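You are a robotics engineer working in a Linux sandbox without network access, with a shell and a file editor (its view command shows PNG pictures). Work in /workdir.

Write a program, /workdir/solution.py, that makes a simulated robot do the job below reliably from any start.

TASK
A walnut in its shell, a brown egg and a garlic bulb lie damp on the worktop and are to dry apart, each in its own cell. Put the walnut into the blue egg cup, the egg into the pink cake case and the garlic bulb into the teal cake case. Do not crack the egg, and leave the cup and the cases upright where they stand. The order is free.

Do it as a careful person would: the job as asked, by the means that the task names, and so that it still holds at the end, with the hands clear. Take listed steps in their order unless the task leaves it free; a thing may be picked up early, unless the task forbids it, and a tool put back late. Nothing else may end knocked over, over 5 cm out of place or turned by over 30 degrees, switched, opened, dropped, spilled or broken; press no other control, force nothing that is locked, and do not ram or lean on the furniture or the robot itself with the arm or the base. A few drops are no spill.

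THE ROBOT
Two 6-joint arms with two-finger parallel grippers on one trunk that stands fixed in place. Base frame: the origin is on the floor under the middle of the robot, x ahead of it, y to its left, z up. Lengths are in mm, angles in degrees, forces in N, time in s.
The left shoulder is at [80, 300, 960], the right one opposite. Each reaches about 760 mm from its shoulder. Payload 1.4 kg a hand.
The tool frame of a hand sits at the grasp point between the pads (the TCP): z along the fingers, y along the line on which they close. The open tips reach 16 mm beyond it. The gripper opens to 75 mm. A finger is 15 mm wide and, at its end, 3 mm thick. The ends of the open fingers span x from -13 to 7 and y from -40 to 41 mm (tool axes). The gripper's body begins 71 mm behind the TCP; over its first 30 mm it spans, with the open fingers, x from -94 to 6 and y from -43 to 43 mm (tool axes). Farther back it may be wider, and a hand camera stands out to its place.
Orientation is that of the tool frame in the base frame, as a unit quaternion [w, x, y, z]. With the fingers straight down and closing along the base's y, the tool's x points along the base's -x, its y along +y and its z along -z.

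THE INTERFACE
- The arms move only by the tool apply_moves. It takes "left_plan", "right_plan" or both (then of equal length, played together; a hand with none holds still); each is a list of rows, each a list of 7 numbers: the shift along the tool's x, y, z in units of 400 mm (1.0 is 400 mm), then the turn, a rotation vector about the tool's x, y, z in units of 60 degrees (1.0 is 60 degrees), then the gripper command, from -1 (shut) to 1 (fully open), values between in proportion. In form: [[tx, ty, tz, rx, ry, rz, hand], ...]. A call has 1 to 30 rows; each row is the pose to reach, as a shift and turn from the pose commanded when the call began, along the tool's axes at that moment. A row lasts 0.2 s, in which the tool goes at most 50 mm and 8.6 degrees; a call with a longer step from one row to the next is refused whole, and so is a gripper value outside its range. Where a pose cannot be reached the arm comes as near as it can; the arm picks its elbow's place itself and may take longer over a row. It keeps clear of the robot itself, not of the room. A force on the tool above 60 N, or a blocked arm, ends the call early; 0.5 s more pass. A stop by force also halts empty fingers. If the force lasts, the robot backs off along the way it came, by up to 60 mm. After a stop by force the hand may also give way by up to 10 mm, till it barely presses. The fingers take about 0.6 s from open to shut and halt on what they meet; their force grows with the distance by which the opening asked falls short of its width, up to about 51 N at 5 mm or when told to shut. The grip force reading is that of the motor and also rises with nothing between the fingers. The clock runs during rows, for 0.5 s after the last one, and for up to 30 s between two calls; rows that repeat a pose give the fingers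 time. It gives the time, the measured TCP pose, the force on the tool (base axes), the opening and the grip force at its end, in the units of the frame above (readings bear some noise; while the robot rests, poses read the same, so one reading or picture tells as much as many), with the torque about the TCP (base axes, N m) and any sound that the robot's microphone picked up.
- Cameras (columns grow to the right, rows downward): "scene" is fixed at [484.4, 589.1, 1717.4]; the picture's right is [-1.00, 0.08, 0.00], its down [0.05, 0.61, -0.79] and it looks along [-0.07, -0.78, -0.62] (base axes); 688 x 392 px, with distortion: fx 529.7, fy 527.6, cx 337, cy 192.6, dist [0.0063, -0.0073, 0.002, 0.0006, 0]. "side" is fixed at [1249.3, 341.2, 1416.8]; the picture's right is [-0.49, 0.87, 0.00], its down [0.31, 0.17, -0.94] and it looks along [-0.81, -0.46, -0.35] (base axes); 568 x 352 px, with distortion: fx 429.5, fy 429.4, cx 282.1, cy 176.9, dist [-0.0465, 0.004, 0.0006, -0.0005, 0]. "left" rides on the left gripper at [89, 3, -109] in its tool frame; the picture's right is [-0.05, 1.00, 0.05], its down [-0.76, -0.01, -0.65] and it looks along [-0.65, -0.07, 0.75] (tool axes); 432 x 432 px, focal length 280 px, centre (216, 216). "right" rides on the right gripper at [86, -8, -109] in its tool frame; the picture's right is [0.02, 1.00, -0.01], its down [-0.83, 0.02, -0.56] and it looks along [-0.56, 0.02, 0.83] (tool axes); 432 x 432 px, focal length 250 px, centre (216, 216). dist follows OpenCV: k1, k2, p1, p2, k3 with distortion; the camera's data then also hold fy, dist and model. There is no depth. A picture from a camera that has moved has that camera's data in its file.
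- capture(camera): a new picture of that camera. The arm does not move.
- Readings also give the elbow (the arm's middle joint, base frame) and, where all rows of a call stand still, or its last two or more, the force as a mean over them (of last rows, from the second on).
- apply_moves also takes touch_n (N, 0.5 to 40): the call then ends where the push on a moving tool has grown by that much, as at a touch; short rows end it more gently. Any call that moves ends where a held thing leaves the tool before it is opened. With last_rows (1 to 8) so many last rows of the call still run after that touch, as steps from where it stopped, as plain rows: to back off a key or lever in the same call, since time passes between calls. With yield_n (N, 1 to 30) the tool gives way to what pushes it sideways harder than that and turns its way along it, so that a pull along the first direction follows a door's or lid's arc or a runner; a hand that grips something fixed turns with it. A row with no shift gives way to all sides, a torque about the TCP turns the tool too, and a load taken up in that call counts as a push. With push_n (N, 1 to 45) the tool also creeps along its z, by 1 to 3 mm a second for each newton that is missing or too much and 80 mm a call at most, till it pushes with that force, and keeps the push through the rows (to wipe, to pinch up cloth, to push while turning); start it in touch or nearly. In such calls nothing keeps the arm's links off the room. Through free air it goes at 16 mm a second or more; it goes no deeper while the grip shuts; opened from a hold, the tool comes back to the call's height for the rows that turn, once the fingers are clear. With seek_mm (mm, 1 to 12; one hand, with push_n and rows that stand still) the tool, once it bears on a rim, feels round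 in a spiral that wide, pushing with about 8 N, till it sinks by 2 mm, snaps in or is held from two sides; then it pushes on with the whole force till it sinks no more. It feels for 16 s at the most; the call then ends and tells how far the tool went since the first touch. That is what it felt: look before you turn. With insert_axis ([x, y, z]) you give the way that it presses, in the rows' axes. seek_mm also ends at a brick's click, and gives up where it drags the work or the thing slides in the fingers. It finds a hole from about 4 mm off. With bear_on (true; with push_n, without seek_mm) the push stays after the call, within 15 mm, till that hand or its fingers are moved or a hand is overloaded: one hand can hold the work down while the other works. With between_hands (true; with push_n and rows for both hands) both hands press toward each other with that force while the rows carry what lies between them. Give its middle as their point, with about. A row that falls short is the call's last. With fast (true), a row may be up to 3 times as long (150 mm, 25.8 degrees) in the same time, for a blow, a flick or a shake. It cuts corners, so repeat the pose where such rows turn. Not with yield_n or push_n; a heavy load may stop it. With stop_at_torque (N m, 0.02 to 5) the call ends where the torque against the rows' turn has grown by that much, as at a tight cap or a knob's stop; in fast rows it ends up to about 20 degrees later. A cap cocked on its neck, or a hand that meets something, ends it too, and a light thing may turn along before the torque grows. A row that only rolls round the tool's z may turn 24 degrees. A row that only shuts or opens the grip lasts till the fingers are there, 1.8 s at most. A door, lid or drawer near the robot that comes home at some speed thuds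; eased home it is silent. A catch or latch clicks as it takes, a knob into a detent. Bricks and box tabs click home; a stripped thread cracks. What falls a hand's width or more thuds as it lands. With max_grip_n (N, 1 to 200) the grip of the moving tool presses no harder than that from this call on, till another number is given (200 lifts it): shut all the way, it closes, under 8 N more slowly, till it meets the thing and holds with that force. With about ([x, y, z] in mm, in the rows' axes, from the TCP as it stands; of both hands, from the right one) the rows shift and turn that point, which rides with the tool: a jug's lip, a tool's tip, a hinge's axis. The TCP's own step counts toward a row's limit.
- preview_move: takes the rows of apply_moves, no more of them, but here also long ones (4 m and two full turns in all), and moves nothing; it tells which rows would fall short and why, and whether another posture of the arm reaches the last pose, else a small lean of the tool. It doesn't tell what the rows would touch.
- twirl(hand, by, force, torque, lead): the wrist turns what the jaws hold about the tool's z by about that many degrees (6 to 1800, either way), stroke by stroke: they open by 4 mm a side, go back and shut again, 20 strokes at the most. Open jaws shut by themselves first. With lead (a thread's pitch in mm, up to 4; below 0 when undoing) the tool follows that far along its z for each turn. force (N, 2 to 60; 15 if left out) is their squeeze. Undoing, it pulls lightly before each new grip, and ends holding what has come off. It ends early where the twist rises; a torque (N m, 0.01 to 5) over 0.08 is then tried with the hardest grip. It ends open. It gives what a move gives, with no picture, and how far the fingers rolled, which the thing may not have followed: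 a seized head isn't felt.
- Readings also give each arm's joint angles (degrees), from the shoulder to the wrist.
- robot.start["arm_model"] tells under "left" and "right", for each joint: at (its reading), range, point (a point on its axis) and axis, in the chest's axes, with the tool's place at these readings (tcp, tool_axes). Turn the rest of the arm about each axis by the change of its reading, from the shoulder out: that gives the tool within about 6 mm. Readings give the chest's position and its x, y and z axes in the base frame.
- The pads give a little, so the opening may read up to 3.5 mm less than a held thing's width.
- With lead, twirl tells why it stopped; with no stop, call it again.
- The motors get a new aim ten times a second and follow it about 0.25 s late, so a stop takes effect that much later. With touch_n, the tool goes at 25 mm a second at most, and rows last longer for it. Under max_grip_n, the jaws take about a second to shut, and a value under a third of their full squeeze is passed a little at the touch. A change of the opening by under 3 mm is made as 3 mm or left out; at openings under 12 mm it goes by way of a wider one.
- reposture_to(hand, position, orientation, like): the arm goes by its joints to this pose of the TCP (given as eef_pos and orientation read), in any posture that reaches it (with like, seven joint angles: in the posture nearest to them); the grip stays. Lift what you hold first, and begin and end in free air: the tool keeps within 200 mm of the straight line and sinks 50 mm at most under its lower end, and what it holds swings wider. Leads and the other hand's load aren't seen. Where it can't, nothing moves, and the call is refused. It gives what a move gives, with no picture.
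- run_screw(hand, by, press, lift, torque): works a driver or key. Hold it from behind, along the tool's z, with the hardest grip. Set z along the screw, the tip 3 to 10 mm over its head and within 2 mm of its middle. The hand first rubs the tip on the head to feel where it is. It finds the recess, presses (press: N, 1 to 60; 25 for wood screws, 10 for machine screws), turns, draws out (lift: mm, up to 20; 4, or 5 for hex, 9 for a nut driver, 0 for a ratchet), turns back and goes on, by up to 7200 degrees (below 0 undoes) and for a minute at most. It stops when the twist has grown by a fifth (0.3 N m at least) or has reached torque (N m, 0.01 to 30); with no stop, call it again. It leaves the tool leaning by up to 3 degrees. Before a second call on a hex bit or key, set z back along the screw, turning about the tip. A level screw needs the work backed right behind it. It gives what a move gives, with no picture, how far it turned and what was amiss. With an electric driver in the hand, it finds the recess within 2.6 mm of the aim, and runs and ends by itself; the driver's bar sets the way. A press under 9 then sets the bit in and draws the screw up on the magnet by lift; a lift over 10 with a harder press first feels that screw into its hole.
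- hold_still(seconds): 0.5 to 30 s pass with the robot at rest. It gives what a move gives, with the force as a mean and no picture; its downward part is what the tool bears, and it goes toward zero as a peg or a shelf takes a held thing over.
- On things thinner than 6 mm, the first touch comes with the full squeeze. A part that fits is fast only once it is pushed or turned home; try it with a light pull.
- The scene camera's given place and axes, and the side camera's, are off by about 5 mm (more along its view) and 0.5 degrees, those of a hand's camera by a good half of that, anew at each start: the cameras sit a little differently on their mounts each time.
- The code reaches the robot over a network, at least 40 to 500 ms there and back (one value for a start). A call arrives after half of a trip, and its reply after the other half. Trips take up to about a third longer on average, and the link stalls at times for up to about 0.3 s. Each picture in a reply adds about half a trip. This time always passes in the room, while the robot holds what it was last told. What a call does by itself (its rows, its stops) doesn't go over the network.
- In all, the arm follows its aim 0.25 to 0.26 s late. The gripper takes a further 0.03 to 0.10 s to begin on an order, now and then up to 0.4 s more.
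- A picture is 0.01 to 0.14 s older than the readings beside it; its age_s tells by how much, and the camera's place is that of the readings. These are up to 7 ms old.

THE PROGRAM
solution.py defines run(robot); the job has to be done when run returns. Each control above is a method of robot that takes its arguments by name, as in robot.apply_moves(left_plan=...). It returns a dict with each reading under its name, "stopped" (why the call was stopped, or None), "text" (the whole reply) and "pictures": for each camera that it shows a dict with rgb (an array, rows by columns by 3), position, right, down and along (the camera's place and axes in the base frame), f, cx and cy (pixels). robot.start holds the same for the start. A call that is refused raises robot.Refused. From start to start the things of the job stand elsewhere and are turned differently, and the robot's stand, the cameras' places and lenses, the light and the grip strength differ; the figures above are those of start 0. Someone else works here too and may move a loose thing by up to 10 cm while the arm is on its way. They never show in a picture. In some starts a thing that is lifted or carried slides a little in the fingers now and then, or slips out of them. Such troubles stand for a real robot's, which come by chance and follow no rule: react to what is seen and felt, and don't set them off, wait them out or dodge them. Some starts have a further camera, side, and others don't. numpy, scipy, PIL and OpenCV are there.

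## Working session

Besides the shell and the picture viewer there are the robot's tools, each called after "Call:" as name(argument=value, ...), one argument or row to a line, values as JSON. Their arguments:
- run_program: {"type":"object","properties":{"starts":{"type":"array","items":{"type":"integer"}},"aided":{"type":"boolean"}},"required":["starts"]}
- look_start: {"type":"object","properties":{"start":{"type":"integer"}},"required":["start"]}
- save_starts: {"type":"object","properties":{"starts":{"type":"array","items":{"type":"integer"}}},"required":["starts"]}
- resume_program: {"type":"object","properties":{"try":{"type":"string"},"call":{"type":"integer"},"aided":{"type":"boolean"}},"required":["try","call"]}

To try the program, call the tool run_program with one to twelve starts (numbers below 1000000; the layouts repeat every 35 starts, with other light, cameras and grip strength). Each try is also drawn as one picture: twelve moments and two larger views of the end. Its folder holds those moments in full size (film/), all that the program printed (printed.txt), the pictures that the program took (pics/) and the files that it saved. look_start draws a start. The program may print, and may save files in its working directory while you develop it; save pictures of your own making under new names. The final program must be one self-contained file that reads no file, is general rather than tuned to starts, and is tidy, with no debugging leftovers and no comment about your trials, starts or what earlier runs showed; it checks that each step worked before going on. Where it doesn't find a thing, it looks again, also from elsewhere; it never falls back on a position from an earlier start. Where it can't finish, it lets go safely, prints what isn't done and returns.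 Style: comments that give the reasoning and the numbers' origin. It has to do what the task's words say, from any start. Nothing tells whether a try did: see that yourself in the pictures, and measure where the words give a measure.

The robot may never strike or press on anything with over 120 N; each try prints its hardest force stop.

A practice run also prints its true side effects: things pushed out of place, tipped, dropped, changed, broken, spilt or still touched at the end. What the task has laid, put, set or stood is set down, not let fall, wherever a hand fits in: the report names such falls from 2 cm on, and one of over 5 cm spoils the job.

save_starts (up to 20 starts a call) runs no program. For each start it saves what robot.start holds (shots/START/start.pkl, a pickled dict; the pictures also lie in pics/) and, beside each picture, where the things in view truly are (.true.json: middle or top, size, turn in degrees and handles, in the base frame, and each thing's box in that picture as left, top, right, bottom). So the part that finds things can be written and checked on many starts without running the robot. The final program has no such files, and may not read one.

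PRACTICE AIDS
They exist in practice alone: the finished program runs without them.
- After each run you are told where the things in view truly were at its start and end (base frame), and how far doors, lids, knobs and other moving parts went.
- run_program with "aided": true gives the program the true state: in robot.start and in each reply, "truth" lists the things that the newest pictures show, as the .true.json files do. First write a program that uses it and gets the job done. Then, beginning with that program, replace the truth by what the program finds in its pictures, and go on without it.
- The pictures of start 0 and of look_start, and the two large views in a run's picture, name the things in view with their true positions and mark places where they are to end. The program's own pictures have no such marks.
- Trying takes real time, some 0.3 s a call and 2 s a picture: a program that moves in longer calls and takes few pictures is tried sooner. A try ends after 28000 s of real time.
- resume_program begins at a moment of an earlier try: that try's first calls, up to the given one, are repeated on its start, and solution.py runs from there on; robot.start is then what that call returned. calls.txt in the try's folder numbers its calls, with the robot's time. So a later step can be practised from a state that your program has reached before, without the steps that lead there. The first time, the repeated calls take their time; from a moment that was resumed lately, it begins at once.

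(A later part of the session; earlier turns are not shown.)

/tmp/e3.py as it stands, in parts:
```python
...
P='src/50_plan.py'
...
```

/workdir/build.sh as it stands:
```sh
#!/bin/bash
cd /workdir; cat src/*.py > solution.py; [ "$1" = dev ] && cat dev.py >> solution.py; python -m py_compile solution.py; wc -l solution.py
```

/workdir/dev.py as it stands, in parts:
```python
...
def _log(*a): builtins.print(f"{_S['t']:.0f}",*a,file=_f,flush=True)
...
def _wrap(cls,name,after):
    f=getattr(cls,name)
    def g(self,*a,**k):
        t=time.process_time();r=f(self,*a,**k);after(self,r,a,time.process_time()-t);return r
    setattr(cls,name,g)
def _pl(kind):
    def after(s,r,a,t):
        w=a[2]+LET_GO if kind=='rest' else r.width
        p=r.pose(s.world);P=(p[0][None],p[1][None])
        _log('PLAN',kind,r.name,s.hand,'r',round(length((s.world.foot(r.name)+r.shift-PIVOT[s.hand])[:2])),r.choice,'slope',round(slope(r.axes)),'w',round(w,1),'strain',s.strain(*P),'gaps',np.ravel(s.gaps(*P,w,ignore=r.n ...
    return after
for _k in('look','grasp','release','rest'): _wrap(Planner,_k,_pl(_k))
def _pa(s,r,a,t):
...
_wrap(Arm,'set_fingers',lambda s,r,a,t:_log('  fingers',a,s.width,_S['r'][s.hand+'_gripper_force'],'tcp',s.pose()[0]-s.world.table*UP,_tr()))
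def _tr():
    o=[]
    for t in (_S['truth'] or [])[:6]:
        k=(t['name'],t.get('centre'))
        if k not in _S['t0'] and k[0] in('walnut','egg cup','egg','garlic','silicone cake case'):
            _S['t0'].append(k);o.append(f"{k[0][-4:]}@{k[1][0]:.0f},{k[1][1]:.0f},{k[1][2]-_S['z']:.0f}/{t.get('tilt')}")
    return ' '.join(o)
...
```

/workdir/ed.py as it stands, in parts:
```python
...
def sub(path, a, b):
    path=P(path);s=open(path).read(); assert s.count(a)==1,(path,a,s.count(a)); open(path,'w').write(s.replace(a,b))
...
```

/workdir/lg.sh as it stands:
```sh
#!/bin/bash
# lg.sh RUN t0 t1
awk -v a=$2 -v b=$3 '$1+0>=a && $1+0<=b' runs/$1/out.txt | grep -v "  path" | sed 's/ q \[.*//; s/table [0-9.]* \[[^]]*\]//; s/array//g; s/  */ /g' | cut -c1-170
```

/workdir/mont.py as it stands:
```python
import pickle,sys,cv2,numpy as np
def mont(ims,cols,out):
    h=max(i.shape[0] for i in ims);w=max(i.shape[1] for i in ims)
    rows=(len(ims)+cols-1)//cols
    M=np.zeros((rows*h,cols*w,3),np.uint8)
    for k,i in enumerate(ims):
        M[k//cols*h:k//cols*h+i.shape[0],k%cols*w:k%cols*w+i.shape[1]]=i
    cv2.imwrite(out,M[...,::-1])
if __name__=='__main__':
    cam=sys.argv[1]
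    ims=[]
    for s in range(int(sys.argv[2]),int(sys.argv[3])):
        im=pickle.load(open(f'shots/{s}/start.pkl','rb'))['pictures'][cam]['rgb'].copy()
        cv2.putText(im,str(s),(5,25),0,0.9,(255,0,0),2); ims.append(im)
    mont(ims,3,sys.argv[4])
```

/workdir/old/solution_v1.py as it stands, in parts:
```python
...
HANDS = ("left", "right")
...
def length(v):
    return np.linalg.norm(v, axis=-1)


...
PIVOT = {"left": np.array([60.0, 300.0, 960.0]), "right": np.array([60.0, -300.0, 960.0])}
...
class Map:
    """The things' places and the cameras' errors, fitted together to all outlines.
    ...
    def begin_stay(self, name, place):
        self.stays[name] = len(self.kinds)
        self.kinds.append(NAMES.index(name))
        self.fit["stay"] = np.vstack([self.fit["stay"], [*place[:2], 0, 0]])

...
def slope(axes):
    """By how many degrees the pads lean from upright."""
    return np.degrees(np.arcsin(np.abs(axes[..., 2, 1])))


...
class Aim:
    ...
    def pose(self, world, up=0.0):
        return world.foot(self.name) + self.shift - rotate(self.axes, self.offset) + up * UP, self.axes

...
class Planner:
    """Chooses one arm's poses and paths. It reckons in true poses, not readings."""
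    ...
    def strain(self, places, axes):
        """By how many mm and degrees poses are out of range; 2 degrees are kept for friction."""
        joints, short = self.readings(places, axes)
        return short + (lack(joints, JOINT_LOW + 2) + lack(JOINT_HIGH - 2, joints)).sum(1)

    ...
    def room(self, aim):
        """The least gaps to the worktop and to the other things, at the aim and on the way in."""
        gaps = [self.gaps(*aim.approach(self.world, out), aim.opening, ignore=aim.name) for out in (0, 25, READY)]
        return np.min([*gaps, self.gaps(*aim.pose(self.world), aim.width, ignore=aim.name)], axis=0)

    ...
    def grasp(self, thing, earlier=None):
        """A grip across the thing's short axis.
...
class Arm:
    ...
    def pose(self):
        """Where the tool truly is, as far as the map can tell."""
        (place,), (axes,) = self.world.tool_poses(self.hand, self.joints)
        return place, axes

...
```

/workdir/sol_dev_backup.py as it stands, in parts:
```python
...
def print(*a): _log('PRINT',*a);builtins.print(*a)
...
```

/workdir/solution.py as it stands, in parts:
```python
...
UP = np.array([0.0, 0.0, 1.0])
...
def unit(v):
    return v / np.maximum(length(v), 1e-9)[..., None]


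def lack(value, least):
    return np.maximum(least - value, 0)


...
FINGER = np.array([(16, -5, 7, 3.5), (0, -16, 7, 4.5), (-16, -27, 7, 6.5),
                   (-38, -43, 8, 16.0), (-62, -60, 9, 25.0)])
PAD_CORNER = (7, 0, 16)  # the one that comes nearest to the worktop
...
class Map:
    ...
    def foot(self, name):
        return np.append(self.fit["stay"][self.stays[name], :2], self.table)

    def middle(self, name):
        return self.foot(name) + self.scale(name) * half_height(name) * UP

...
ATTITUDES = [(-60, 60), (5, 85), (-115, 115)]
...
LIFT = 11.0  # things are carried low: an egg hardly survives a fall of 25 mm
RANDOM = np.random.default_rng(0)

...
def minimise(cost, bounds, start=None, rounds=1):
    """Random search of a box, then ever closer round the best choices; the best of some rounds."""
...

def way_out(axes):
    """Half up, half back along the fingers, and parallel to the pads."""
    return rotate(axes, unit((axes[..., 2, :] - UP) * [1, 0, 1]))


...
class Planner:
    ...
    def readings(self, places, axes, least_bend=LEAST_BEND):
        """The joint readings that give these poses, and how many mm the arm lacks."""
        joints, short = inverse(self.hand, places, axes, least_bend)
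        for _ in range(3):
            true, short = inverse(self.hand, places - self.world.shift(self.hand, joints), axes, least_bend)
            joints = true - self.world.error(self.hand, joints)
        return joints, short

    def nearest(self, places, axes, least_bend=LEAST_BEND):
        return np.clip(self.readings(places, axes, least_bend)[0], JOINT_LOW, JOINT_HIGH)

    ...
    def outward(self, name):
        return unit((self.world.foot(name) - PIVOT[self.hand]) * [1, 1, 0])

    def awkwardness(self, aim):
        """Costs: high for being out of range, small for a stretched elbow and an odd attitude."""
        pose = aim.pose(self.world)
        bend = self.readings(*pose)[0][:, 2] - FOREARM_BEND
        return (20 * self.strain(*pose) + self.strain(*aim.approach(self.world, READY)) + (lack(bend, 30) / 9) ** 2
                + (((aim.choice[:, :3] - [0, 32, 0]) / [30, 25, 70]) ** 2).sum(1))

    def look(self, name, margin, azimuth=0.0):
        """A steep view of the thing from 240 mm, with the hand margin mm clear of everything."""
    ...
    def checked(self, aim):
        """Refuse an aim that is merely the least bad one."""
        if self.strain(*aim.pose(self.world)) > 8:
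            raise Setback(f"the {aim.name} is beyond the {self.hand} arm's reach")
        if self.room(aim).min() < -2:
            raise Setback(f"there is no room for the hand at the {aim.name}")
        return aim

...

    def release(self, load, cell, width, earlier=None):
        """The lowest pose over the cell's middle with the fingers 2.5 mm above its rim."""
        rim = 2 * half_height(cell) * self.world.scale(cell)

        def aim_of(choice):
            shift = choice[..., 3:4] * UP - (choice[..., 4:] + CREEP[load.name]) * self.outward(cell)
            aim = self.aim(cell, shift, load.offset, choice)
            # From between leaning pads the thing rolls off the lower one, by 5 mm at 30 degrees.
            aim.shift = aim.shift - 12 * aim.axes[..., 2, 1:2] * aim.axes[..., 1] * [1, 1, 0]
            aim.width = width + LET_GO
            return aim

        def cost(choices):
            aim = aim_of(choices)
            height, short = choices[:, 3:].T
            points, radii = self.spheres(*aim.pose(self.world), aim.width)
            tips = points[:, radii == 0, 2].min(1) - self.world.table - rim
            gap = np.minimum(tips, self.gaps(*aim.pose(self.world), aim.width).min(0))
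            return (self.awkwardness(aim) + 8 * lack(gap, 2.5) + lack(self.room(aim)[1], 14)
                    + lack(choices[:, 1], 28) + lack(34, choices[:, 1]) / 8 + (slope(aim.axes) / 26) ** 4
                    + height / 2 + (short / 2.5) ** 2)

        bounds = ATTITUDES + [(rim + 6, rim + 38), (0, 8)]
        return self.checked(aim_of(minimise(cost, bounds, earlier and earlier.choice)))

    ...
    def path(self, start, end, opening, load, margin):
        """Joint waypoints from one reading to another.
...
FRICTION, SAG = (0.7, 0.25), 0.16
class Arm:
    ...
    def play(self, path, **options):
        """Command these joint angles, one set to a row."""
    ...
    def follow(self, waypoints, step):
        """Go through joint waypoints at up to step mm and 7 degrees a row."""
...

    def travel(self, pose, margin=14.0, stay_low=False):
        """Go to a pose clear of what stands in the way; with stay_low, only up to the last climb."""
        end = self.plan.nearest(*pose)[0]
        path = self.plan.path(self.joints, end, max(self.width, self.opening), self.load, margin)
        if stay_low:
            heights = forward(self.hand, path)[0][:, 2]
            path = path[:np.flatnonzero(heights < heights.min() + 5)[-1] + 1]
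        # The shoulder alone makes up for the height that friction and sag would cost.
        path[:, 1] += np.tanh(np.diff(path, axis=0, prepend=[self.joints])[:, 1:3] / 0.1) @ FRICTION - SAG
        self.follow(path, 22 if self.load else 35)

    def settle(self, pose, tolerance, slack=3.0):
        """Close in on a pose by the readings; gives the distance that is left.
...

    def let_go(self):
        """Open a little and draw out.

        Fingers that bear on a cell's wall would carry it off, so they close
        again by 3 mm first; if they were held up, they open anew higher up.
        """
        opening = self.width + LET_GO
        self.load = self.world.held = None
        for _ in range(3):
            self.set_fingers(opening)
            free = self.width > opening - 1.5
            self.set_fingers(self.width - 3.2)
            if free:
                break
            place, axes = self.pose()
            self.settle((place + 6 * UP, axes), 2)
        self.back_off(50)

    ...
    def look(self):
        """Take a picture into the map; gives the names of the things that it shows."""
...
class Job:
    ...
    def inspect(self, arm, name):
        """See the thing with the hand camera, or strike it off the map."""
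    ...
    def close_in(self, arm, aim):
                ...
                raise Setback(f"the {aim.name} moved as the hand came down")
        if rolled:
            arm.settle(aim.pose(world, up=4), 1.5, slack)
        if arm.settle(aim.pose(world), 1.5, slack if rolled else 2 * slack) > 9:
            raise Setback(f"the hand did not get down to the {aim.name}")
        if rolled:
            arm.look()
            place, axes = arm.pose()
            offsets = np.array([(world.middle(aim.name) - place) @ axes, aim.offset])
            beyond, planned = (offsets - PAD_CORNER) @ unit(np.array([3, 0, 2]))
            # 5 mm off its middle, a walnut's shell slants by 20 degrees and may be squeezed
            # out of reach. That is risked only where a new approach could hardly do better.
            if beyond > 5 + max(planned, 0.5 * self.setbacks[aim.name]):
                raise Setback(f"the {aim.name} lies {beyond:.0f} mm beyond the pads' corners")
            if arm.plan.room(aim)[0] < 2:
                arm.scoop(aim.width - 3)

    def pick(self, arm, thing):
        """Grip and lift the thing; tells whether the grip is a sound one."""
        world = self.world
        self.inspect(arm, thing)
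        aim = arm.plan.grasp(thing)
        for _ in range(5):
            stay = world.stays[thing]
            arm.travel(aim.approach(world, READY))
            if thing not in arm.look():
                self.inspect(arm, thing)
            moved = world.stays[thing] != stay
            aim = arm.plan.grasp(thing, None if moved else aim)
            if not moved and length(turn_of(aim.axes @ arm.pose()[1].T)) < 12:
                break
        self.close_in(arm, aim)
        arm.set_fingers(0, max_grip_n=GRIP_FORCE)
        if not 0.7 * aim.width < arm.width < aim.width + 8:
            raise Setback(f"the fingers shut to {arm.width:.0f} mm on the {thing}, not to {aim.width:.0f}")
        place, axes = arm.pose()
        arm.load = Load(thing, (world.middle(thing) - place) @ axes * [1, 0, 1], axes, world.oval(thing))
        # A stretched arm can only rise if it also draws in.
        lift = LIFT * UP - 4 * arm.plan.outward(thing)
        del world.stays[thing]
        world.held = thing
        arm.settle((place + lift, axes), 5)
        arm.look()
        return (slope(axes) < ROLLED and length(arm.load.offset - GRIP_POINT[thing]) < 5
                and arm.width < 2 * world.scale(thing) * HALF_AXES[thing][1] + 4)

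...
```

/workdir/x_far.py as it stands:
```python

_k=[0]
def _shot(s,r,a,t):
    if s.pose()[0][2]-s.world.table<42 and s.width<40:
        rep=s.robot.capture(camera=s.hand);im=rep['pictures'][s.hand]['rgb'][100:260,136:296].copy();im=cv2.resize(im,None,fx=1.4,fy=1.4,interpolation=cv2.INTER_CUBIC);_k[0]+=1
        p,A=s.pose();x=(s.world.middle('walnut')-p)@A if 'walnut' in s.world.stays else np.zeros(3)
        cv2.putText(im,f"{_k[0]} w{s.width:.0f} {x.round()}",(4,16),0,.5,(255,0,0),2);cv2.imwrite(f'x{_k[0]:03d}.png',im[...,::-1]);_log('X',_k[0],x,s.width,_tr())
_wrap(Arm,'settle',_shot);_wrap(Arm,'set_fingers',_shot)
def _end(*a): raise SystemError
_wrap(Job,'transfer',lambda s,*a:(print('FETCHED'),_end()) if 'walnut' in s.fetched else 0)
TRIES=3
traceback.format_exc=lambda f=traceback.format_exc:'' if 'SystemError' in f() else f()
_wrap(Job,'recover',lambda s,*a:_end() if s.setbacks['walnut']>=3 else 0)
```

```bash
cd /workdir && cat > t_far2.py <<'E'
import json,numpy as np
exec(open('old/solution_v1.py').read())
np.set_printoptions(precision=1,suppress=True,linewidth=200)
for s in range(35):
    T=json.load(open(f'shots/{s}/pics/000_scene.true.json'))
    T=T if isinstance(T,list) else T.get('things',T)
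    o=[]
    for k in (0,2,4):
        p=np.array(T[k]['centre']);c=np.array(T[k+1]['centre'])
        h=min(HANDS,key=lambda h:max(length((p-PIVOT[h])[:2]),length((c-PIVOT[h])[:2])))
        r=length((p-PIVOT[h])[:2])
        if r>660:o.append(f"{T[k]['name']} {h} {r:.0f} z{p[2]:.0f} cell {length((c-PIVOT[h])[:2]):.0f}")
    if o:print(s,o)
for r in (680,690,700,710,720,730,740,750,760,770):
    w=Map();w.fit['table'][:]=7;w.mounts['right']=(np.array([86,-8,-109.]),np.array([[0.02,1,-.01],[-.83,.02,-.56],[-.56,.02,.83]]).T)
    w.begin_stay('walnut',PIVOT['right']+[r,0,0]);P=Planner(w,'right')
    try:
        a=P.grasp('walnut');print(r,a.choice,round(slope(a.axes)),P.room(a).ravel(),P.strain(*a.pose(w)))
    except Setback as e:print(r,e)
E
python t_far2.py; for d in runs/0[2-4]*; do n=${d##*start}; l=$((n%35)); if [ $l = 16 -o $l = 31 ]; then echo "$d L$l: $(cat $d/printed.txt | cut -c10-48 | tr '\n' '|' | cut -c1-170)"; fi; done | tail -32
```

```text
3 ['egg right 715 z940 cell 553']
4 ['walnut left 673 z933 cell 515']
6 ['walnut right 687 z919 cell 555']
10 ['egg right 738 z926 cell 524']
14 ['walnut right 715 z915 cell 521']
16 ['walnut right 778 z915 cell 746', 'egg right 679 z921 cell 508']
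17 ['garlic left 676 z930 cell 615']
20 ['walnut left 704 z927 cell 554']
22 ['egg right 678 z925 cell 522']
23 ['egg right 736 z921 cell 505']
24 ['egg left 671 z931 cell 587']
29 ['egg right 683 z925 cell 411']
31 ['walnut right 745 z932 cell 559']
34 ['egg left 692 z934 cell 380']
680 [  6.3  52.8 -13.2  -0.6   0.    9.1   9.3] 10 [  0.6 967. ] [0.]
690 [  9.2  54.7 -20.4   0.9   0.    9.1   9.2] 17 [  0. 967.] [0.]
700 [  9.9  56.6 -26.    1.9   0.   10.5  11. ] 21 [  0.1 967. ] [0.]
710 [ 10.6  58.4 -30.9   2.    0.   11.9   9.7] 26 [  0. 967.] [0.]
720 [ 10.6  60.8 -36.8   3.7   0.   12.1   9.6] 32 [  0. 967.] [0.]
730 [  9.7  62.6 -40.8   4.3   0.   13.    7.7] 35 [  0. 967.] [0.]
740 [ 11.9  64.7 -45.3   5.3   0.   13.5   8. ] 40 [  0. 967.] [0.]
750 [ 15.1  67.4 -50.2   6.3   0.   14.6  10.5] 45 [  0.1 967. ] [0.]
760 [ 14.4  69.6 -54.    6.9   0.   15.6   7.8] 49 [ -0. 967.] [0.]
770 [ 17.5  71.9 -58.    7.7   0.   16.6   9.9] 54 [  0. 967.] [-0.]
runs/025_start66 L31: ||
runs/025_start86 L16: the fingers shut to 0 mm on the walnut,|the fingers shut to 0 mm on the walnut,| the walnut is not in the blue cup.|
runs/026_start66 L31: 
runs/028_start121 L16: there is no room for the hand at the wa|there is no room for the hand at the wa|the fingers shut to 0 mm on the walnut,||
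runs/028_start156 L16: there is no room for the hand at the wa|there is no room for the hand at the wa|there is no room for the hand at the wa||
runs/028_start16 L16: there is no room for the hand at the wa|there is no room for the hand at the wa|there is no room for the hand at the wa||
runs/028_start51 L16: there is no room for the hand at the wa|the fingers shut to 0 mm on the walnut,|the walnut is beyond the right arm's re||
runs/028_start86 L16: there is no room for the hand at the wa|there is no room for the hand at the wa|there is no room for the hand at the wa||
runs/029_start121 L16: the fingers shut to 0 mm on the walnut,|the walnut lies 7 mm beyond the pads' c|the fingers shut to 0 mm on the walnut,||
runs/029_start16 L16: ||
runs/029_start51 L16: ||
runs/029_start86 L16: the fingers shut to 0 mm on the walnut,|the walnut is beyond the right arm's re|the walnut lies 8 mm beyond the pads' c||
runs/030_start121 L16: |
runs/030_start86 L16: |
runs/031_start121 L16: ||
runs/031_start156 L16: the walnut lies 5 mm beyond the pads' c||
runs/031_start191 L16: the walnut moved as the hand came down.||
runs/031_start86 L16: ||
runs/032_start156 L16: the walnut lies 6 mm beyond the pads' c|the walnut is beyond the right arm's re|the walnut is beyond the right arm's re|the walnut is beyond the right arm's re|the walnut
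runs/032_start66 L31: the right arm stopped: stopped in row 1|
runs/033_start156 L16: the walnut moved as the hand came down.|
runs/033_start226 L16: the right arm stopped: stopped in row 1|the left arm stopped: stopped in row 1 |the left arm stopped: stopped in row 3 |
runs/034_start226 L16: .2 [707.3, 23.2, 1002.1] [0.542, 0.289,|1.9  29.8  22.    5.2  14.2] [ 706.1   | [707.5, 23.6, 1001.6] [0.541, 0.29, 0.|.6 [707.5, 23.6, 1001.7] [0.541, 0.29, |7 [693.8, 
runs/035_start226 L16:  is in reach|0.2 982.9]| [658.1, 51.7, 986.1] [22.4, 72.1, 0.0,|, 0.1]|ow: [42.0, -300.0, 1220.9]|ition: [0.1, -0.1, 960.2]|s: [[1.0, 0.0, 0.0], [0.0, 1.0, 0.0], [|.1 [65
runs/036_start226 L16: |wn 3 | 7.5 ['arm is stretched; short by| -3 | 11.3  15.5  -0.1 |wn 1 | 10.5  10.5 ['arm is stretched; s|wn 3 | 10.4  14.0  0.4 | -3 | 9.4  11.8  1.4 |wn 1 | 10.1  6.7  2
runs/037_start226 L16: |.7 ['rt by 13.0 mm a'] 1.9 ['ort by 4.0|.0 ['rt by 19.0 mm a'] 4.0 |0.0 ['rt by 29.0 mm a'] 1.4 |.7 ['rt by 43.0 mm a'] 1.5 |0.9 ['rt by 44.0 mm a'] 1.7 |.3 ['rt by 83.0
runs/038_start226 L16: |.6  flip 0 0.8 |3.8  flip 0.7 30.0 |1.8  flip 1.5 32.5 |29.8  flip 2.5 33.6 |.6  flip 4 30.4 |1.1  flip -1 0.1 |3.4  flip -1 0.4 |.4  flip -1 0.2 | (most recent call las
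runs/039_start226 L16: .1, 0.0, 0.6, 37.1, 84.8, -14.2] True|the left arm fell short of its aim.|.7, 66.3, 0.0, 13.9, 16.0, 84.9, -14.2]|the left elbow has gone through straigh|4, 0.0, 1.9, 88.
runs/040_start226 L16: ', 30.9] [679.  36. 992.]|one through straight', 2.1, 'ok', 35.5]|732.   54. 1100.]|', 35.8] [ 688.   94. 1008.]|747.   99. 1110.]|754.  126. 1099.]|', 36.8] [ 705.  158.
runs/041_start366 L16: 
runs/041_start381 L31: the fingers shut to 0 mm on the walnut,|the fingers shut to 0 mm on the walnut,|the fingers shut to 0 mm on the walnut,|the right arm fell short of its aim.|the walnut is
runs/042_start381 L31: stopped in row 3 (right hand): the held|stopped in row 1 (right hand): the held|stopped in row 1 (right hand): the held|||
```

```bash
cd /workdir && cat ed.py && cp -r src old/src_v1 && python - <<'E'
from ed import *
sub('50','''def way_out(axes):''','''def overhang(offsets):
    """How far points of the tool frame lie beyond the pads' lower corners."""
    return (offsets - PAD_CORNER) @ unit(np.array([3, 0, 2]))


def way_out(axes):''')
sub('50','''    def release(self, load, cell''','''    def cover(self, thing, earlier=None):
        """The hand on its side, with the flat back of the lower finger as far over the thing as it gets."""
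        def aim_of(choice):
            side, along = np.sign(choice[..., 2]), choice[..., 3]
            back = SIDE_OPENING / 2 + np.interp(-along, -FINGER[:, 0], FINGER[:, 3])
            # The finger's middle line slants by a third, as the wedge widens to one side.
            offset = np.stack([along / 3 - 4, -side * back, along], -1)
            aim = self.aim(thing, 2 * (self.world.middle(thing) - self.world.foot(thing)), offset, choice)
            aim.width = SIDE_OPENING
            return aim

        def cost(choices):
            aim = aim_of(choices)
            return (self.awkwardness(aim) + 10 * lack(self.room(aim).min(0), 7)
                    + (np.abs(choices[:, 2]) - 90) ** 2 + 2 * choices[:, 3])

        return self.checked(aim_of(minimise(cost, ATTITUDES + [(-14, 16)], earlier and earlier.choice, rounds=3)))

    def release(self, load, cell''')
sub('50','''RANDOM = np''','''SIDE_OPENING = 20.0  # holds the body of a hand on its side 10 mm higher than shut fingers do
RANDOM = np''')
sub('60','''        # The shoulder alone makes up for the height that friction and sag would cost.
        path[:, 1] += np.tanh(np.diff(path, axis=0, prepend=[self.joints])[:, 1:3] / 0.1) @ FRICTION - SAG
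        self.follow(path, 22 if self.load else 35)
''','''        self.follow(self.with_lead(path), 22 if self.load else 35)
''')
sub('60','''    def travel(self''','''    def with_lead(self, path):
        """The shoulder alone makes up for the height that friction and sag would cost."""
        lead = np.tanh(np.diff(path, axis=0, prepend=[self.joints])[:, 1:3] / 0.1) @ FRICTION - SAG
        return path + lead[:, None] * np.eye(6)[1]

    def travel(self''')
sub('60','''    def let_go(self''','''    def stroke(self, aim):
        """Roll a thing inward under the finger that covers it, leaning on it with about 1.5 N (4 mm).

        It goes half as far as the finger, which lifts off when its tip gets to the top.
        """
        place, axes = aim.pose(self.world, up=-4)
        overlap = PAD_CORNER[2] - aim.offset[2]
        way = -(2 * overlap + 10) * self.plan.outward(aim.name) - overlap * (axes[2, 2] + 0.09) * UP
        # Slowly at first: near full stretch, each millimetre takes degrees of the elbow.
        places = place + np.linspace(0, 1, 14)[:, None] ** 2 * way
        places = np.vstack([places, np.linspace(place + way, place + 1.1 * way + 24 * UP, 4)[1:]])
        self.play(self.with_lead(self.plan.nearest(places, np.tile(axes, (len(places), 1, 1)))))

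    def let_go(self''')
sub('70','''            offsets = np.array([(world.middle(aim.name) - place) @ axes, aim.offset])
            beyond, planned = (offsets - PAD_CORNER) @ unit(np.array([3, 0, 2]))
''','''            beyond = overhang((world.middle(aim.name) - place) @ axes)
''')
sub('70','max(planned, 0.5','max(overhang(aim.offset), 0.5')
sub('70','''    def pick(self''','''    def roll_in(self, arm, thing):
        """Bring a far thing up to 35 mm nearer without gripping it."""
        aim, arm.opening = arm.plan.cover(thing), SIDE_OPENING
        arm.travel(aim.pose(self.world, up=30))
        for up in (10, 1):
            arm.look()
            aim = arm.plan.cover(thing, aim)
            arm.settle(aim.pose(self.world, up), 3)
        arm.stroke(aim)

    def pick(self''')
sub('70','''        self.inspect(arm, thing)
        aim = arm.plan.grasp(thing)
        for _ in range(5):
''','''        self.inspect(arm, thing)
        aim = arm.plan.grasp(thing)
        for _ in range(5):
            if overhang(aim.offset) < -5:
                break
            self.roll_in(arm, thing)
            self.inspect(arm, thing)
            aim = arm.plan.grasp(thing)
        for _ in range(5):
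''')
s=open('dev.py').read()
s=s.replace("('look','grasp','release','rest')","('look','grasp','release','rest','cover')").replace("if kind=='grasp' else None","if kind in('grasp','cover') else None")
s=s.replace("def _tr():","_wrap(Arm,'stroke',lambda s,r,a,t:_log('  STROKE',s.pose()[0]-s.world.table*UP,_tr()))\ndef _tr():")
open('dev.py','w').write(s)
E
./build.sh; cat > t_cov.py <<'E'
exec(open('solution.py').read())
np.set_printoptions(precision=1,suppress=True,linewidth=200)
for r in (720,735,750,765,778,790):
    w=Map();w.fit['table'][:]=-5;w.mounts['right']=(np.array([86,-8,-109.]),np.array([[0.02,1,-.01],[-.83,.02,-.56],[-.56,.02,.83]]).T)
    w.begin_stay('walnut',PIVOT['right']+[r,0,0]);P=Planner(w,'right')
    try:
        a=P.cover('walnut');print(r,a.choice,a.offset,a.pose(w)[0]-w.foot('walnut'),P.room(a).ravel(),P.strain(*a.pose(w)),P.readings(*a.pose(w))[0])
    except Setback as e:print(r,e)
E
python t_cov.py
```

```text
import os
os.chdir('/workdir')
import glob
P=lambda p: p if p.endswith('.py') else glob.glob(f'src/{p}*')[0]
def sub(path, a, b):
    path=P(path);s=open(path).read(); assert s.count(a)==1,(path,a,s.count(a)); open(path,'w').write(s.replace(a,b))
def between(path,a,b,new):
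    path=P(path);s=open(path).read(); i=s.index(a); j=s.index(b,i); open(path,'w').write(s[:i]+new+s[j:])
1490 solution.py
720 [ -6.6  67.1  90.  -14. ] [ -8.7 -16.2 -14. ] [20.1  6.4 37.7] [ 19.1 967. ] [0.] [[-1.9 67.6 41.8  3.6  4.3 91.8]]
735 [  8.4  73.5 -90.  -14. ] [ -8.7  16.2 -14. ] [19.1 -5.9 39.8] [ 17.4 967. ] [0.] [[  1.4  70.8  40.6  -4.8  -6.7 -92. ]]
750 [-10.4  81.8  90.  -14. ] [ -8.7 -16.2 -14. ] [17.5  5.6 42.3] [  7.8 967. ] [0.] [[ -0.8  75.8  37.8 -15.2   9.6  91.4]]
765 [ 12.7  82.4 -89.9  -9.4] [-7.1 15.7 -9.4] [12.7 -4.5 42.5] [  7. 967.] [-0.] [[  0.2  82.9  23.8  -9.  -12.4 -91.6]]
778 [-13.7  82.6  90.1   2.6] [ -3.1 -14.3   2.6] [ 0.   3.2 42.8] [  7. 967.] [0.] [[-0.  83.1 23.5 -9.  13.6 91.9]]
790 [ 14.5  83.  -89.9  13. ] [ 0.3 13.7 13. ] [-11.   -2.5  43.4] [  7.1 967. ] [0.] [[ -0.1  84.2  21.5  -8.5 -14.5 -91.7]]
```

```bash
cd /workdir && sed -i 's/^    if s.pose()\[0\]\[2\]-s.world.table<42 and s.width<40:/    if s.pose()[0][2]-s.world.table<52 and s.width<25:/' x_far.py && ./build.sh dev && cat x_far.py >> solution.py
```

```text
1575 solution.py
```

Call:
run_program(
  starts=[381,156,86],
  aided=true,
)

```text
start 381: the program ran to its end; ended at 209 s after 138 calls; force stops 0; side effects: none; picture: runs/043_start381/film.png
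truly, at the start (base frame, mm): walnut middle [768.0, -69.0, 932.0], turned 34.0 degrees; egg cup middle [465.0, 86.0, 942.0], turned -171.0 degrees; egg middle [586.0, -250.0, 938.0], turned -122.0 degrees; silicone cake case middle [456.0, -205.0, 933.0], turned -63.0 degrees; garlic middle [485.0, -404.0, 937.0], turned -117.0 degrees; silicone cake case middle [601.0, -443.0, 933.0], turned 140.0 degrees; dishwasher start button middle [312.0, -405.0, 779.0], slid to -0.0 (shut 0.0, open 2.0); dishwasher program dial middle [317.0, -155.0, 785.0], turned to 0.0 degrees (shut 0.0, open 240.0); checked tea towel middle [382.0, 211.0, 607.0], its own corners [[389.0, 308.0, 361.0], [384.0, 115.0, 354.0], [383.0, 106.0, 537.0], [394.0, 305.0, 536.0]], 4% lying open; right sink cupboard door middle [459.0, 319.0, 509.0], turned to 0.0 degrees (shut 0.0, open 80.0); dishwasher door middle [358.0, -243.0, 475.0], turned to -0.0 degrees (shut 0.0, open 88.0)
truly, at the end (base frame, mm): walnut middle [750.0, -37.0, 934.0], turned 68.0 degrees; egg cup middle [465.0, 86.0, 942.0], turned -171.0 degrees; egg middle [586.0, -250.0, 938.0], turned -122.0 degrees; silicone cake case middle [456.0, -205.0, 933.0], turned -63.0 degrees; garlic middle [485.0, -404.0, 937.0], turned -117.0 degrees; silicone cake case middle [601.0, -443.0, 933.0], turned 140.0 degrees; dishwasher start button middle [312.0, -405.0, 779.0], slid to -0.0 (shut 0.0, open 2.0); dishwasher program dial middle [317.0, -155.0, 785.0], turned to 0.0 degrees (shut 0.0, open 240.0); dishwasher power button middle [331.0, -56.0, 779.0], slid to -0.0 (shut 0.0, open 2.0); checked tea towel middle [382.0, 211.0, 607.0], its own corners [[389.0, 308.0, 361.0], [384.0, 115.0, 354.0], [383.0, 106.0, 537.0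], [394.0, 305.0, 536.0]], 4% lying open
truly, parts that move: dishwasher start button slides from 0 (shut) to 2 (open) mm: -0 at the start, -0 to -0 on the way, -0 at the end; dishwasher program dial turns from 0 (shut) to 240 (open) degrees: 0 at the start, 0 to 0 on the way, 0 at the end; right sink cupboard door turns from 0 (shut) to 80 (open) degrees: 0 at the start, 0 to 0 on the way, 0 at the end; dishwasher door turns from 0 (shut) to 88 (open) degrees: -0 at the start, -0 to -0 on the way, -0 at the end; dishwasher power button slides from 0 (shut) to 2 (open) mm: -0 at the start, -0 to -0 on the way, -0 at the end
Setback: the fingers shut to 0 mm on the walnut, not to 30.
Setback: the fingers shut to 0 mm on the walnut, not to 30.
Setback: the fingers shut to 0 mm on the walnut, not to 30.

start 156: the program ran to its end; ended at 428 s after 281 calls; force stops 0; side effects: none; picture: runs/043_start156/film.png
truly, at the start (base frame, mm): walnut middle [796.0, -49.0, 915.0], turned 3.0 degrees; egg cup middle [736.0, 15.0, 924.0], turned 175.0 degrees; egg middle [716.0, -125.0, 921.0], turned -41.0 degrees; silicone cake case middle [538.0, -129.0, 916.0], turned -150.0 degrees; garlic middle [586.0, -316.0, 920.0], turned -136.0 degrees; silicone cake case middle [789.0, -308.0, 916.0], turned 178.0 degrees; dishwasher start button middle [424.0, -383.0, 763.0], slid to -0.0 (shut 0.0, open 2.0); dishwasher program dial middle [411.0, -133.0, 769.0], turned to 0.0 degrees (shut 0.0, open 240.0); checked tea towel middle [450.0, 237.0, 591.0], its own corners [[451.0, 334.0, 345.0], [459.0, 141.0, 337.0], [459.0, 133.0, 521.0], [456.0, 331.0, 519.0]], 4% lying open; right sink cupboard door middle [519.0, 350.0, 492.0], turned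 to 0.0 degrees (shut 0.0, open 80.0); dishwasher door middle [459.0, -217.0, 459.0], turned to -0.0 degrees (shut 0.0, open 88.0)
truly, at the end (base frame, mm): walnut middle [805.0, -33.0, 915.0], turned -4.0 degrees; egg cup middle [736.0, 15.0, 924.0], turned 175.0 degrees; egg middle [605.0, -196.0, 921.0], turned -80.0 degrees; silicone cake case middle [538.0, -129.0, 916.0], turned -150.0 degrees; garlic middle [586.0, -316.0, 920.0], turned -136.0 degrees; silicone cake case middle [789.0, -308.0, 916.0], turned 178.0 degrees; dishwasher start button middle [424.0, -383.0, 763.0], slid to -0.0 (shut 0.0, open 2.0); dishwasher program dial middle [411.0, -133.0, 769.0], turned to 0.0 degrees (shut 0.0, open 240.0); dishwasher power button middle [418.0, -33.0, 763.0], slid to -0.0 (shut 0.0, open 2.0)
truly, parts that move: dishwasher start button slides from 0 (shut) to 2 (open) mm: -0 at the start, -0 to -0 on the way, -0 at the end; dishwasher program dial turns from 0 (shut) to 240 (open) degrees: 0 at the start, 0 to 0 on the way, 0 at the end; right sink cupboard door turns from 0 (shut) to 80 (open) degrees: 0 at the start, 0 to 0 on the way, 0 at the end; dishwasher door turns from 0 (shut) to 88 (open) degrees: -0 at the start, -0 to -0 on the way, -0 at the end; dishwasher power button slides from 0 (shut) to 2 (open) mm: -0 at the start, -0 to -0 on the way, -0 at the end
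Setback: the fingers shut to 0 mm on the walnut, not to 28.
Setback: stopped in row 3 (right hand): the held thing left the tool; the commanded pose is now the measured one.
Setback: the walnut is beyond the right arm's reach.

start 86: the program ran to its end; ended at 108 s after 65 calls; force stops 0; side effects: none; picture: runs/043_start86/film.png
truly, at the start (base frame, mm): walnut middle [796.0, -49.0, 915.0], turned 3.0 degrees; egg cup middle [736.0, 15.0, 924.0], turned 175.0 degrees; egg middle [716.0, -125.0, 921.0], turned -41.0 degrees; silicone cake case middle [538.0, -129.0, 916.0], turned -150.0 degrees; garlic middle [586.0, -316.0, 920.0], turned -136.0 degrees; silicone cake case middle [789.0, -308.0, 916.0], turned 178.0 degrees; dishwasher start button middle [424.0, -383.0, 763.0], slid to -0.0 (shut 0.0, open 2.0); dishwasher program dial middle [411.0, -133.0, 769.0], turned to 0.0 degrees (shut 0.0, open 240.0); checked tea towel middle [450.0, 237.0, 591.0], its own corners [[451.0, 334.0, 345.0], [459.0, 141.0, 337.0], [459.0, 133.0, 521.0], [456.0, 331.0, 519.0]], 4% lying open; right sink cupboard door middle [519.0, 350.0, 492.0], turned to 0.0 degrees (shut 0.0, open 80.0); dishwasher door middle [459.0, -217.0, 459.0], turned to -0.0 degrees (shut 0.0, open 88.0)
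truly, at the end (base frame, mm): walnut middle [848.0, -91.0, 915.0], turned 4.0 degrees; egg cup middle [736.0, 15.0, 924.0], turned 175.0 degrees; egg middle [617.0, -204.0, 920.0], turned -78.0 degrees; silicone cake case middle [538.0, -129.0, 916.0], turned -150.0 degrees; garlic middle [586.0, -316.0, 920.0], turned -136.0 degrees; silicone cake case middle [789.0, -308.0, 916.0], turned 178.0 degrees; dishwasher start button middle [424.0, -383.0, 763.0], slid to -0.0 (shut 0.0, open 2.0); dishwasher program dial middle [411.0, -133.0, 769.0], turned to 0.0 degrees (shut 0.0, open 240.0); dishwasher power button middle [418.0, -33.0, 763.0], slid to -0.0 (shut 0.0, open 2.0)
truly, parts that move: dishwasher start button slides from 0 (shut) to 2 (open) mm: -0 at the start, -0 to -0 on the way, -0 at the end; dishwasher program dial turns from 0 (shut) to 240 (open) degrees: 0 at the start, 0 to 0 on the way, 0 at the end; right sink cupboard door turns from 0 (shut) to 80 (open) degrees: 0 at the start, 0 to 0 on the way, 0 at the end; dishwasher door turns from 0 (shut) to 88 (open) degrees: -0 at the start, -0 to -0 on the way, -0 at the end; dishwasher power button slides from 0 (shut) to 2 (open) mm: -0 at the start, -0 to -0 on the way, -0 at the end
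Setback: the walnut is beyond the right arm's reach.
Setback: the walnut is beyond the right arm's reach.
Setback: the walnut is beyond the right arm's reach.
```

```bash
cd /workdir && ./lg.sh 043_start381 14 110 | grep -v -E "PLAN look|X " | head -60; echo; ./lg.sh 043_start86 0 110 | grep -E "lnut" | head; echo;  ./lg.sh 043_start156 60 200 | grep -v -E "PLAN look|X " | head -60;  python -c "
import cv2,glob
from mont import mont
ims=[cv2.imread(f)[...,::-1] for d in (381,156) for f in sorted(glob.glob(f'runs/043_start{d}/x*.png'))[:7]]
mont(ims,7,'v/a.png')"
```

```text
15 VIEW 5 right .b.... 
18 VIEW 6 right w..... 
18 PLAN grasp walnut right r 737 [ 9. 63.9 -43.4 4.1 0. 13.4 7.8] slope 38 w 29.6 strain [0.] gaps [ 0. 47.3]
18 PLAN cover walnut right r 737 [ -8.6 74.5 90. -14. ] slope 75 w 20.0 strain [0.] gaps [16.6 16.6]
28 VIEW 7 right w..... 
28 PLAN cover walnut right r 740 [ -8.8 75.5 90. -14. ] slope 76 w 20.0 strain [0.] gaps [15.7 15.1]
32 settle err [ 1. -1.3 1. ] Fz 1.3 
32 VIEW 8 right w..... 
32 PLAN cover walnut right r 740 [ -8.8 75.5 90. -14. ] slope 76 w 20.0 strain [0.] gaps [15.8 15.2]
34 settle err [ 0.5 -1.6 2.3] Fz 1.8 
39 STROKE [707.7 -83.7 67.4] lnut@735,-75,16/114
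46 VIEW 9 right w..... {'walnut': ([734.3, -75.8])} 
46 PLAN grasp walnut right r 711 [ 7.2 58. -27.6 1.6 0. 10.8 9.8] slope 23 w 31.2 strain [-0.] gaps [ 0. 32.1]
51 VIEW 10 right w..... 
51 PLAN grasp walnut right r 711 [ 9.3 58.5 -29.4 1.8 0. 10.6 10.4] slope 25 w 30.0 strain [0.] gaps [ 0. 27.7]
54 settle err [-3.4 2. 5.7] Fz 0.6 
56 settle err [-3.1 2.2 0.3] Fz -0.9 
56 VIEW 11 right w..... 
59 settle err [-2. 1.6 3.3] Fz 1.3 
59 VIEW 12 right w..... 
61 fingers (np.float64(36.95181669993021),) 36.8 0.2 tcp [724.7 -78.9 32.8] 
62 settle err [-0.9 1.8 2.3] Fz -1.3 
62 VIEW 13 right w..... 
64 settle err [-1.1 0.8 -0.3] Fz -1.8 
66 settle err [ 0.7 -0.6 0.7] Fz 1.4 
66 VIEW 14 right w..... 
70 fingers (np.float64(33.85181669993021),) 33.7 0.0 tcp [729. -84.5 16.9] 
71 fingers (np.float64(30.75181669993021),) 30.7 0.1 tcp [728.4 -84.6 16.6] 
72 fingers (np.float64(27.651816699930208),) 27.6 0.0 tcp [728.5 -85. 16. ] 
74 fingers (np.float64(24.551816699930207),) 24.6 0.0 tcp [728.7 -85.1 15.2] lnut@736,-74,16/114
77 fingers (0,) 0.0 38.0 tcp [726.7 -85.7 10.2] lnut@771,-48,11/120
77 PRINT Setback: the fingers shut to 0 mm on the walnut, not to 30.
79 fingers (12.0,) 12.0 0.0 tcp [729.2 -86.4 13.8] 
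82 settle err [ 3.2 -1.6 -9. ] Fz -1.9 
88 VIEW 15 scene wbepgt {'walnut': ([767.9, -47.9])} 
88 VIEW 16 side wbepgt 
94 VIEW 17 right .b.... 
97 VIEW 18 right w..... 
97 PLAN grasp walnut right r 752 [ 12.7 65.3 -46.1 5.6 0. 12.5 10.8] slope 41 w 30.1 strain [0.] gaps [ 0.1 47.1]
97 PLAN cover walnut right r 752 [ 10.7 75.8 -89.9 -14. ] slope 76 w 20.0 strain [-0.] gaps [15.6 25.5]
102 VIEW 19 right w..... 
102 PLAN cover walnut right r 754 [ 9.1 81.7 -90.1 -14. ] slope 82 w 20.0 strain [-0.] gaps [ 9. 16.1]
105 settle err [-0.7 -0.2 0. ] Fz 0.3 
105 VIEW 20 right w..... 
105 PLAN cover walnut right r 754 [ 9.5 81.5 -90. -14. ] slope 82 w 20.0 strain [0.] gaps [ 9.3 16. ]
108 settle err [ 1.8 -1.4 1.8] Fz 0.4 

0 VIEW 1 scene wbepgt {'pink case': ([ 557.4, -121.7]), 'teal case': ([ 802.5, -313.5]), 'blue cup': ([749. , 11.3]), 'egg': ([ 728.2, -128.5]), 'walnut': ([808.9, -53.5]
53 PLAN look walnut right r 781 [ 1. 49.8 -113.1 7.5 0. 126. ] slope 45 w 75.0 strain [0.] gaps [52.7 53.3]
55 PLAN grasp walnut right r 780 [-13.8 72.6 64.9 9. 0. 17.7 7. ] slope 60 w 28.6 strain [0.] gaps [ 0. 24.1]
55 PLAN cover walnut right r 780 [-13.4 80.6 90. 4.5] slope 81 w 20.0 strain [-0.] gaps [10.1 7. ]
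64 VIEW 13 right w..... {'walnut': ([848.7, -87.1])} lnut@848,-91,14/0
64 PRINT Setback: the walnut is beyond the right arm's reach.
81 PLAN look walnut right r 818 [ 1.6 54.7 -115. 15. 0. 135.3] slope 48 w 75.0 strain [0.] gaps [39.1 46.7]
83 PRINT Setback: the walnut is beyond the right arm's reach.
97 PLAN look walnut right r 817 [ 1.9 54.6 -115. 15. 0. 135.2] slope 48 w 75.0 strain [0.] gaps [39.6 46.9]
99 PRINT Setback: the walnut is beyond the right arm's reach.

63 VIEW 13 right w..... 
63 PLAN cover walnut right r 778 [-13.1 80.3 90. 4.7] slope 80 w 20.0 strain [0.] gaps [10.6 7. ]
67 settle err [-0.4 -0.6 -2.7] Fz -3.4 
67 VIEW 14 right ...... 
67 PLAN cover walnut right r 778 [-13.2 80.3 89.9 4.6] slope 80 w 20.0 strain [0.] gaps [10.6 7. ]
69 settle err [ 0.6 -1. 0.1] Fz 0.3 
73 STROKE [759.4 -57.1 65.3] lnut@805,-48,14/34
81 VIEW 15 right wb.... {'walnut': ([805.2, -45.2])} 
81 PLAN grasp walnut right r 788 [-15.3 73.3 68.3 9. 0. 20. 8.9] slope 63 w 28.6 strain [4.8] gaps [-0. 19.8]
81 PLAN cover walnut right r 788 [ 13.8 80.6 -89.9 13.9] slope 81 w 20.0 strain [0.] gaps [11. 7.1]
85 VIEW 16 right w..... 
85 PLAN cover walnut right r 788 [ 13.3 80.6 -89.8 13. ] slope 81 w 20.0 strain [0.] gaps [10.9 7. ]
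89 settle err [-0.2 -0.2 -1.3] Fz -1.7 
89 VIEW 17 right w..... 
89 PLAN cover walnut right r 788 [ 14.4 80.5 -90. 12.7] slope 81 w 20.0 strain [-0.] gaps [10.9 7. ]
90 settle err [-0.1 -0.2 -0.7] Fz 0.2 
95 STROKE [779.7 -56.8 61.3] lnut@798,-50,14/0
97 VIEW 18 right wb.... {'walnut': ([797.8, -49. ])} 
97 PLAN grasp walnut right r 779 [-14.3 72.3 66.3 9. 0. 18.4 10.5] slope 61 w 28.6 strain [0.] gaps [ 0. 23.2]
97 PLAN cover walnut right r 779 [-14. 80.3 89.8 5.2] slope 80 w 20.0 strain [0.] gaps [10.5 7. ]
107 VIEW 19 right w..... 
107 PLAN cover walnut right r 779 [-13.8 80.2 90.1 4.2] slope 80 w 20.0 strain [0.] gaps [10.5 7. ]
113 settle err [-0.4 0.8 1. ] Fz 2.6 
113 VIEW 20 right w..... 
113 PLAN cover walnut right r 779 [-13.9 80.2 90. 3.9] slope 80 w 20.0 strain [0.] gaps [10.5 7. ]
116 settle err [-0.1 1.2 -0.7] Fz 0.2 
120 STROKE [761.4 -57.8 63.8] lnut@809,-50,14/34
128 VIEW 21 right wb.... {'walnut': ([808.5, -46.5])} 
128 PLAN grasp walnut right r 790 [-15.2 73.3 68.5 9. 0. 20. 6.4] slope 63 w 28.6 strain [5.8] gaps [-0. 19.8]
128 PLAN cover walnut right r 790 [-14.1 80.6 89.9 14.6] slope 81 w 20.0 strain [0.] gaps [11. 7.]
137 VIEW 22 right w..... 
137 PLAN cover walnut right r 790 [-13.8 80.6 89.8 14.1] slope 81 w 20.0 strain [0.] gaps [10.9 7.1]
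140 settle err [-1. 0.7 -1.1] Fz 0.4 
140 VIEW 23 right w..... 
140 PLAN cover walnut right r 789 [-13.8 80.5 89.9 13.7] slope 81 w 20.0 strain [0.] gaps [10.9 7. ]
141 settle err [-0.6 -0.2 0.6] Fz 2.1 
145 STROKE [781.8 -53.9 64.9] lnut@799,-50,14/0
153 VIEW 24 right wb.... {'walnut': ([800.1, -47.3])} lnut@802,-49,14/0
153 PLAN grasp walnut right r 782 [-12.5 73. 67.5 9. 0. 19.1 6.9] slope 62 w 28.2 strain [0.] gaps [ 0. 20.9]
153 PLAN cover walnut right r 782 [ 13.6 80.3 -89.9 7. ] slope 80 w 20.0 strain [0.] gaps [10.6 7. ]
157 VIEW 25 right w..... 
157 PLAN cover walnut right r 782 [ 13.6 80.3 -90. 7.4] slope 80 w 20.0 strain [0.] gaps [10.6 7. ]
160 settle err [-0.9 -0.3 -2.7] Fz 1.5 
160 VIEW 26 right w..... 
160 PLAN cover walnut right r 783 [ 13.4 80.4 -89.9 7.7] slope 80 w 20.0 strain [0.] gaps [10.6 7. ]
163 settle err [ 0.3 0.1 -0.8] Fz 0.6 lnut@802,-48,14/0
168 STROKE [769.9 -60.6 63.8] lnut@799,-48,14/0
170 VIEW 27 right wb.... 
170 PLAN grasp walnut right r 782 [-16.9 73. 67.6 9. 0. 19.4 8.4] slope 62 w 28.4 strain [0.] gaps [ 0. 20.8]
178 VIEW 28 right w..... 
178 PLAN grasp walnut right r 782 [-13.5 73.1 67.7 9. 0. 19.3 8.4] slope 62 w 28.4 strain [0.] gaps [ 0. 20.6]
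180 settle err [-3.9 -1. 3.1] Fz 1.1 
182 settle err [-2. -0.1 1.3] Fz 0.2 
182 VIEW 29 right w..... 
184 settle err [-1.7 -0.2 -0.9] Fz 0.4 
184 VIEW 30 right w..... 
186 fingers (np.float64(35.351218051762245),) 36.0 0.0 tcp [769.4 -74.5 34.4] 
187 settle err [-0.5 -1.9 0.8] Fz 1.0 
187 VIEW 31 right w..... 
190 settle err [-0.6 -1.6 -0.2] Fz 1.5 
```

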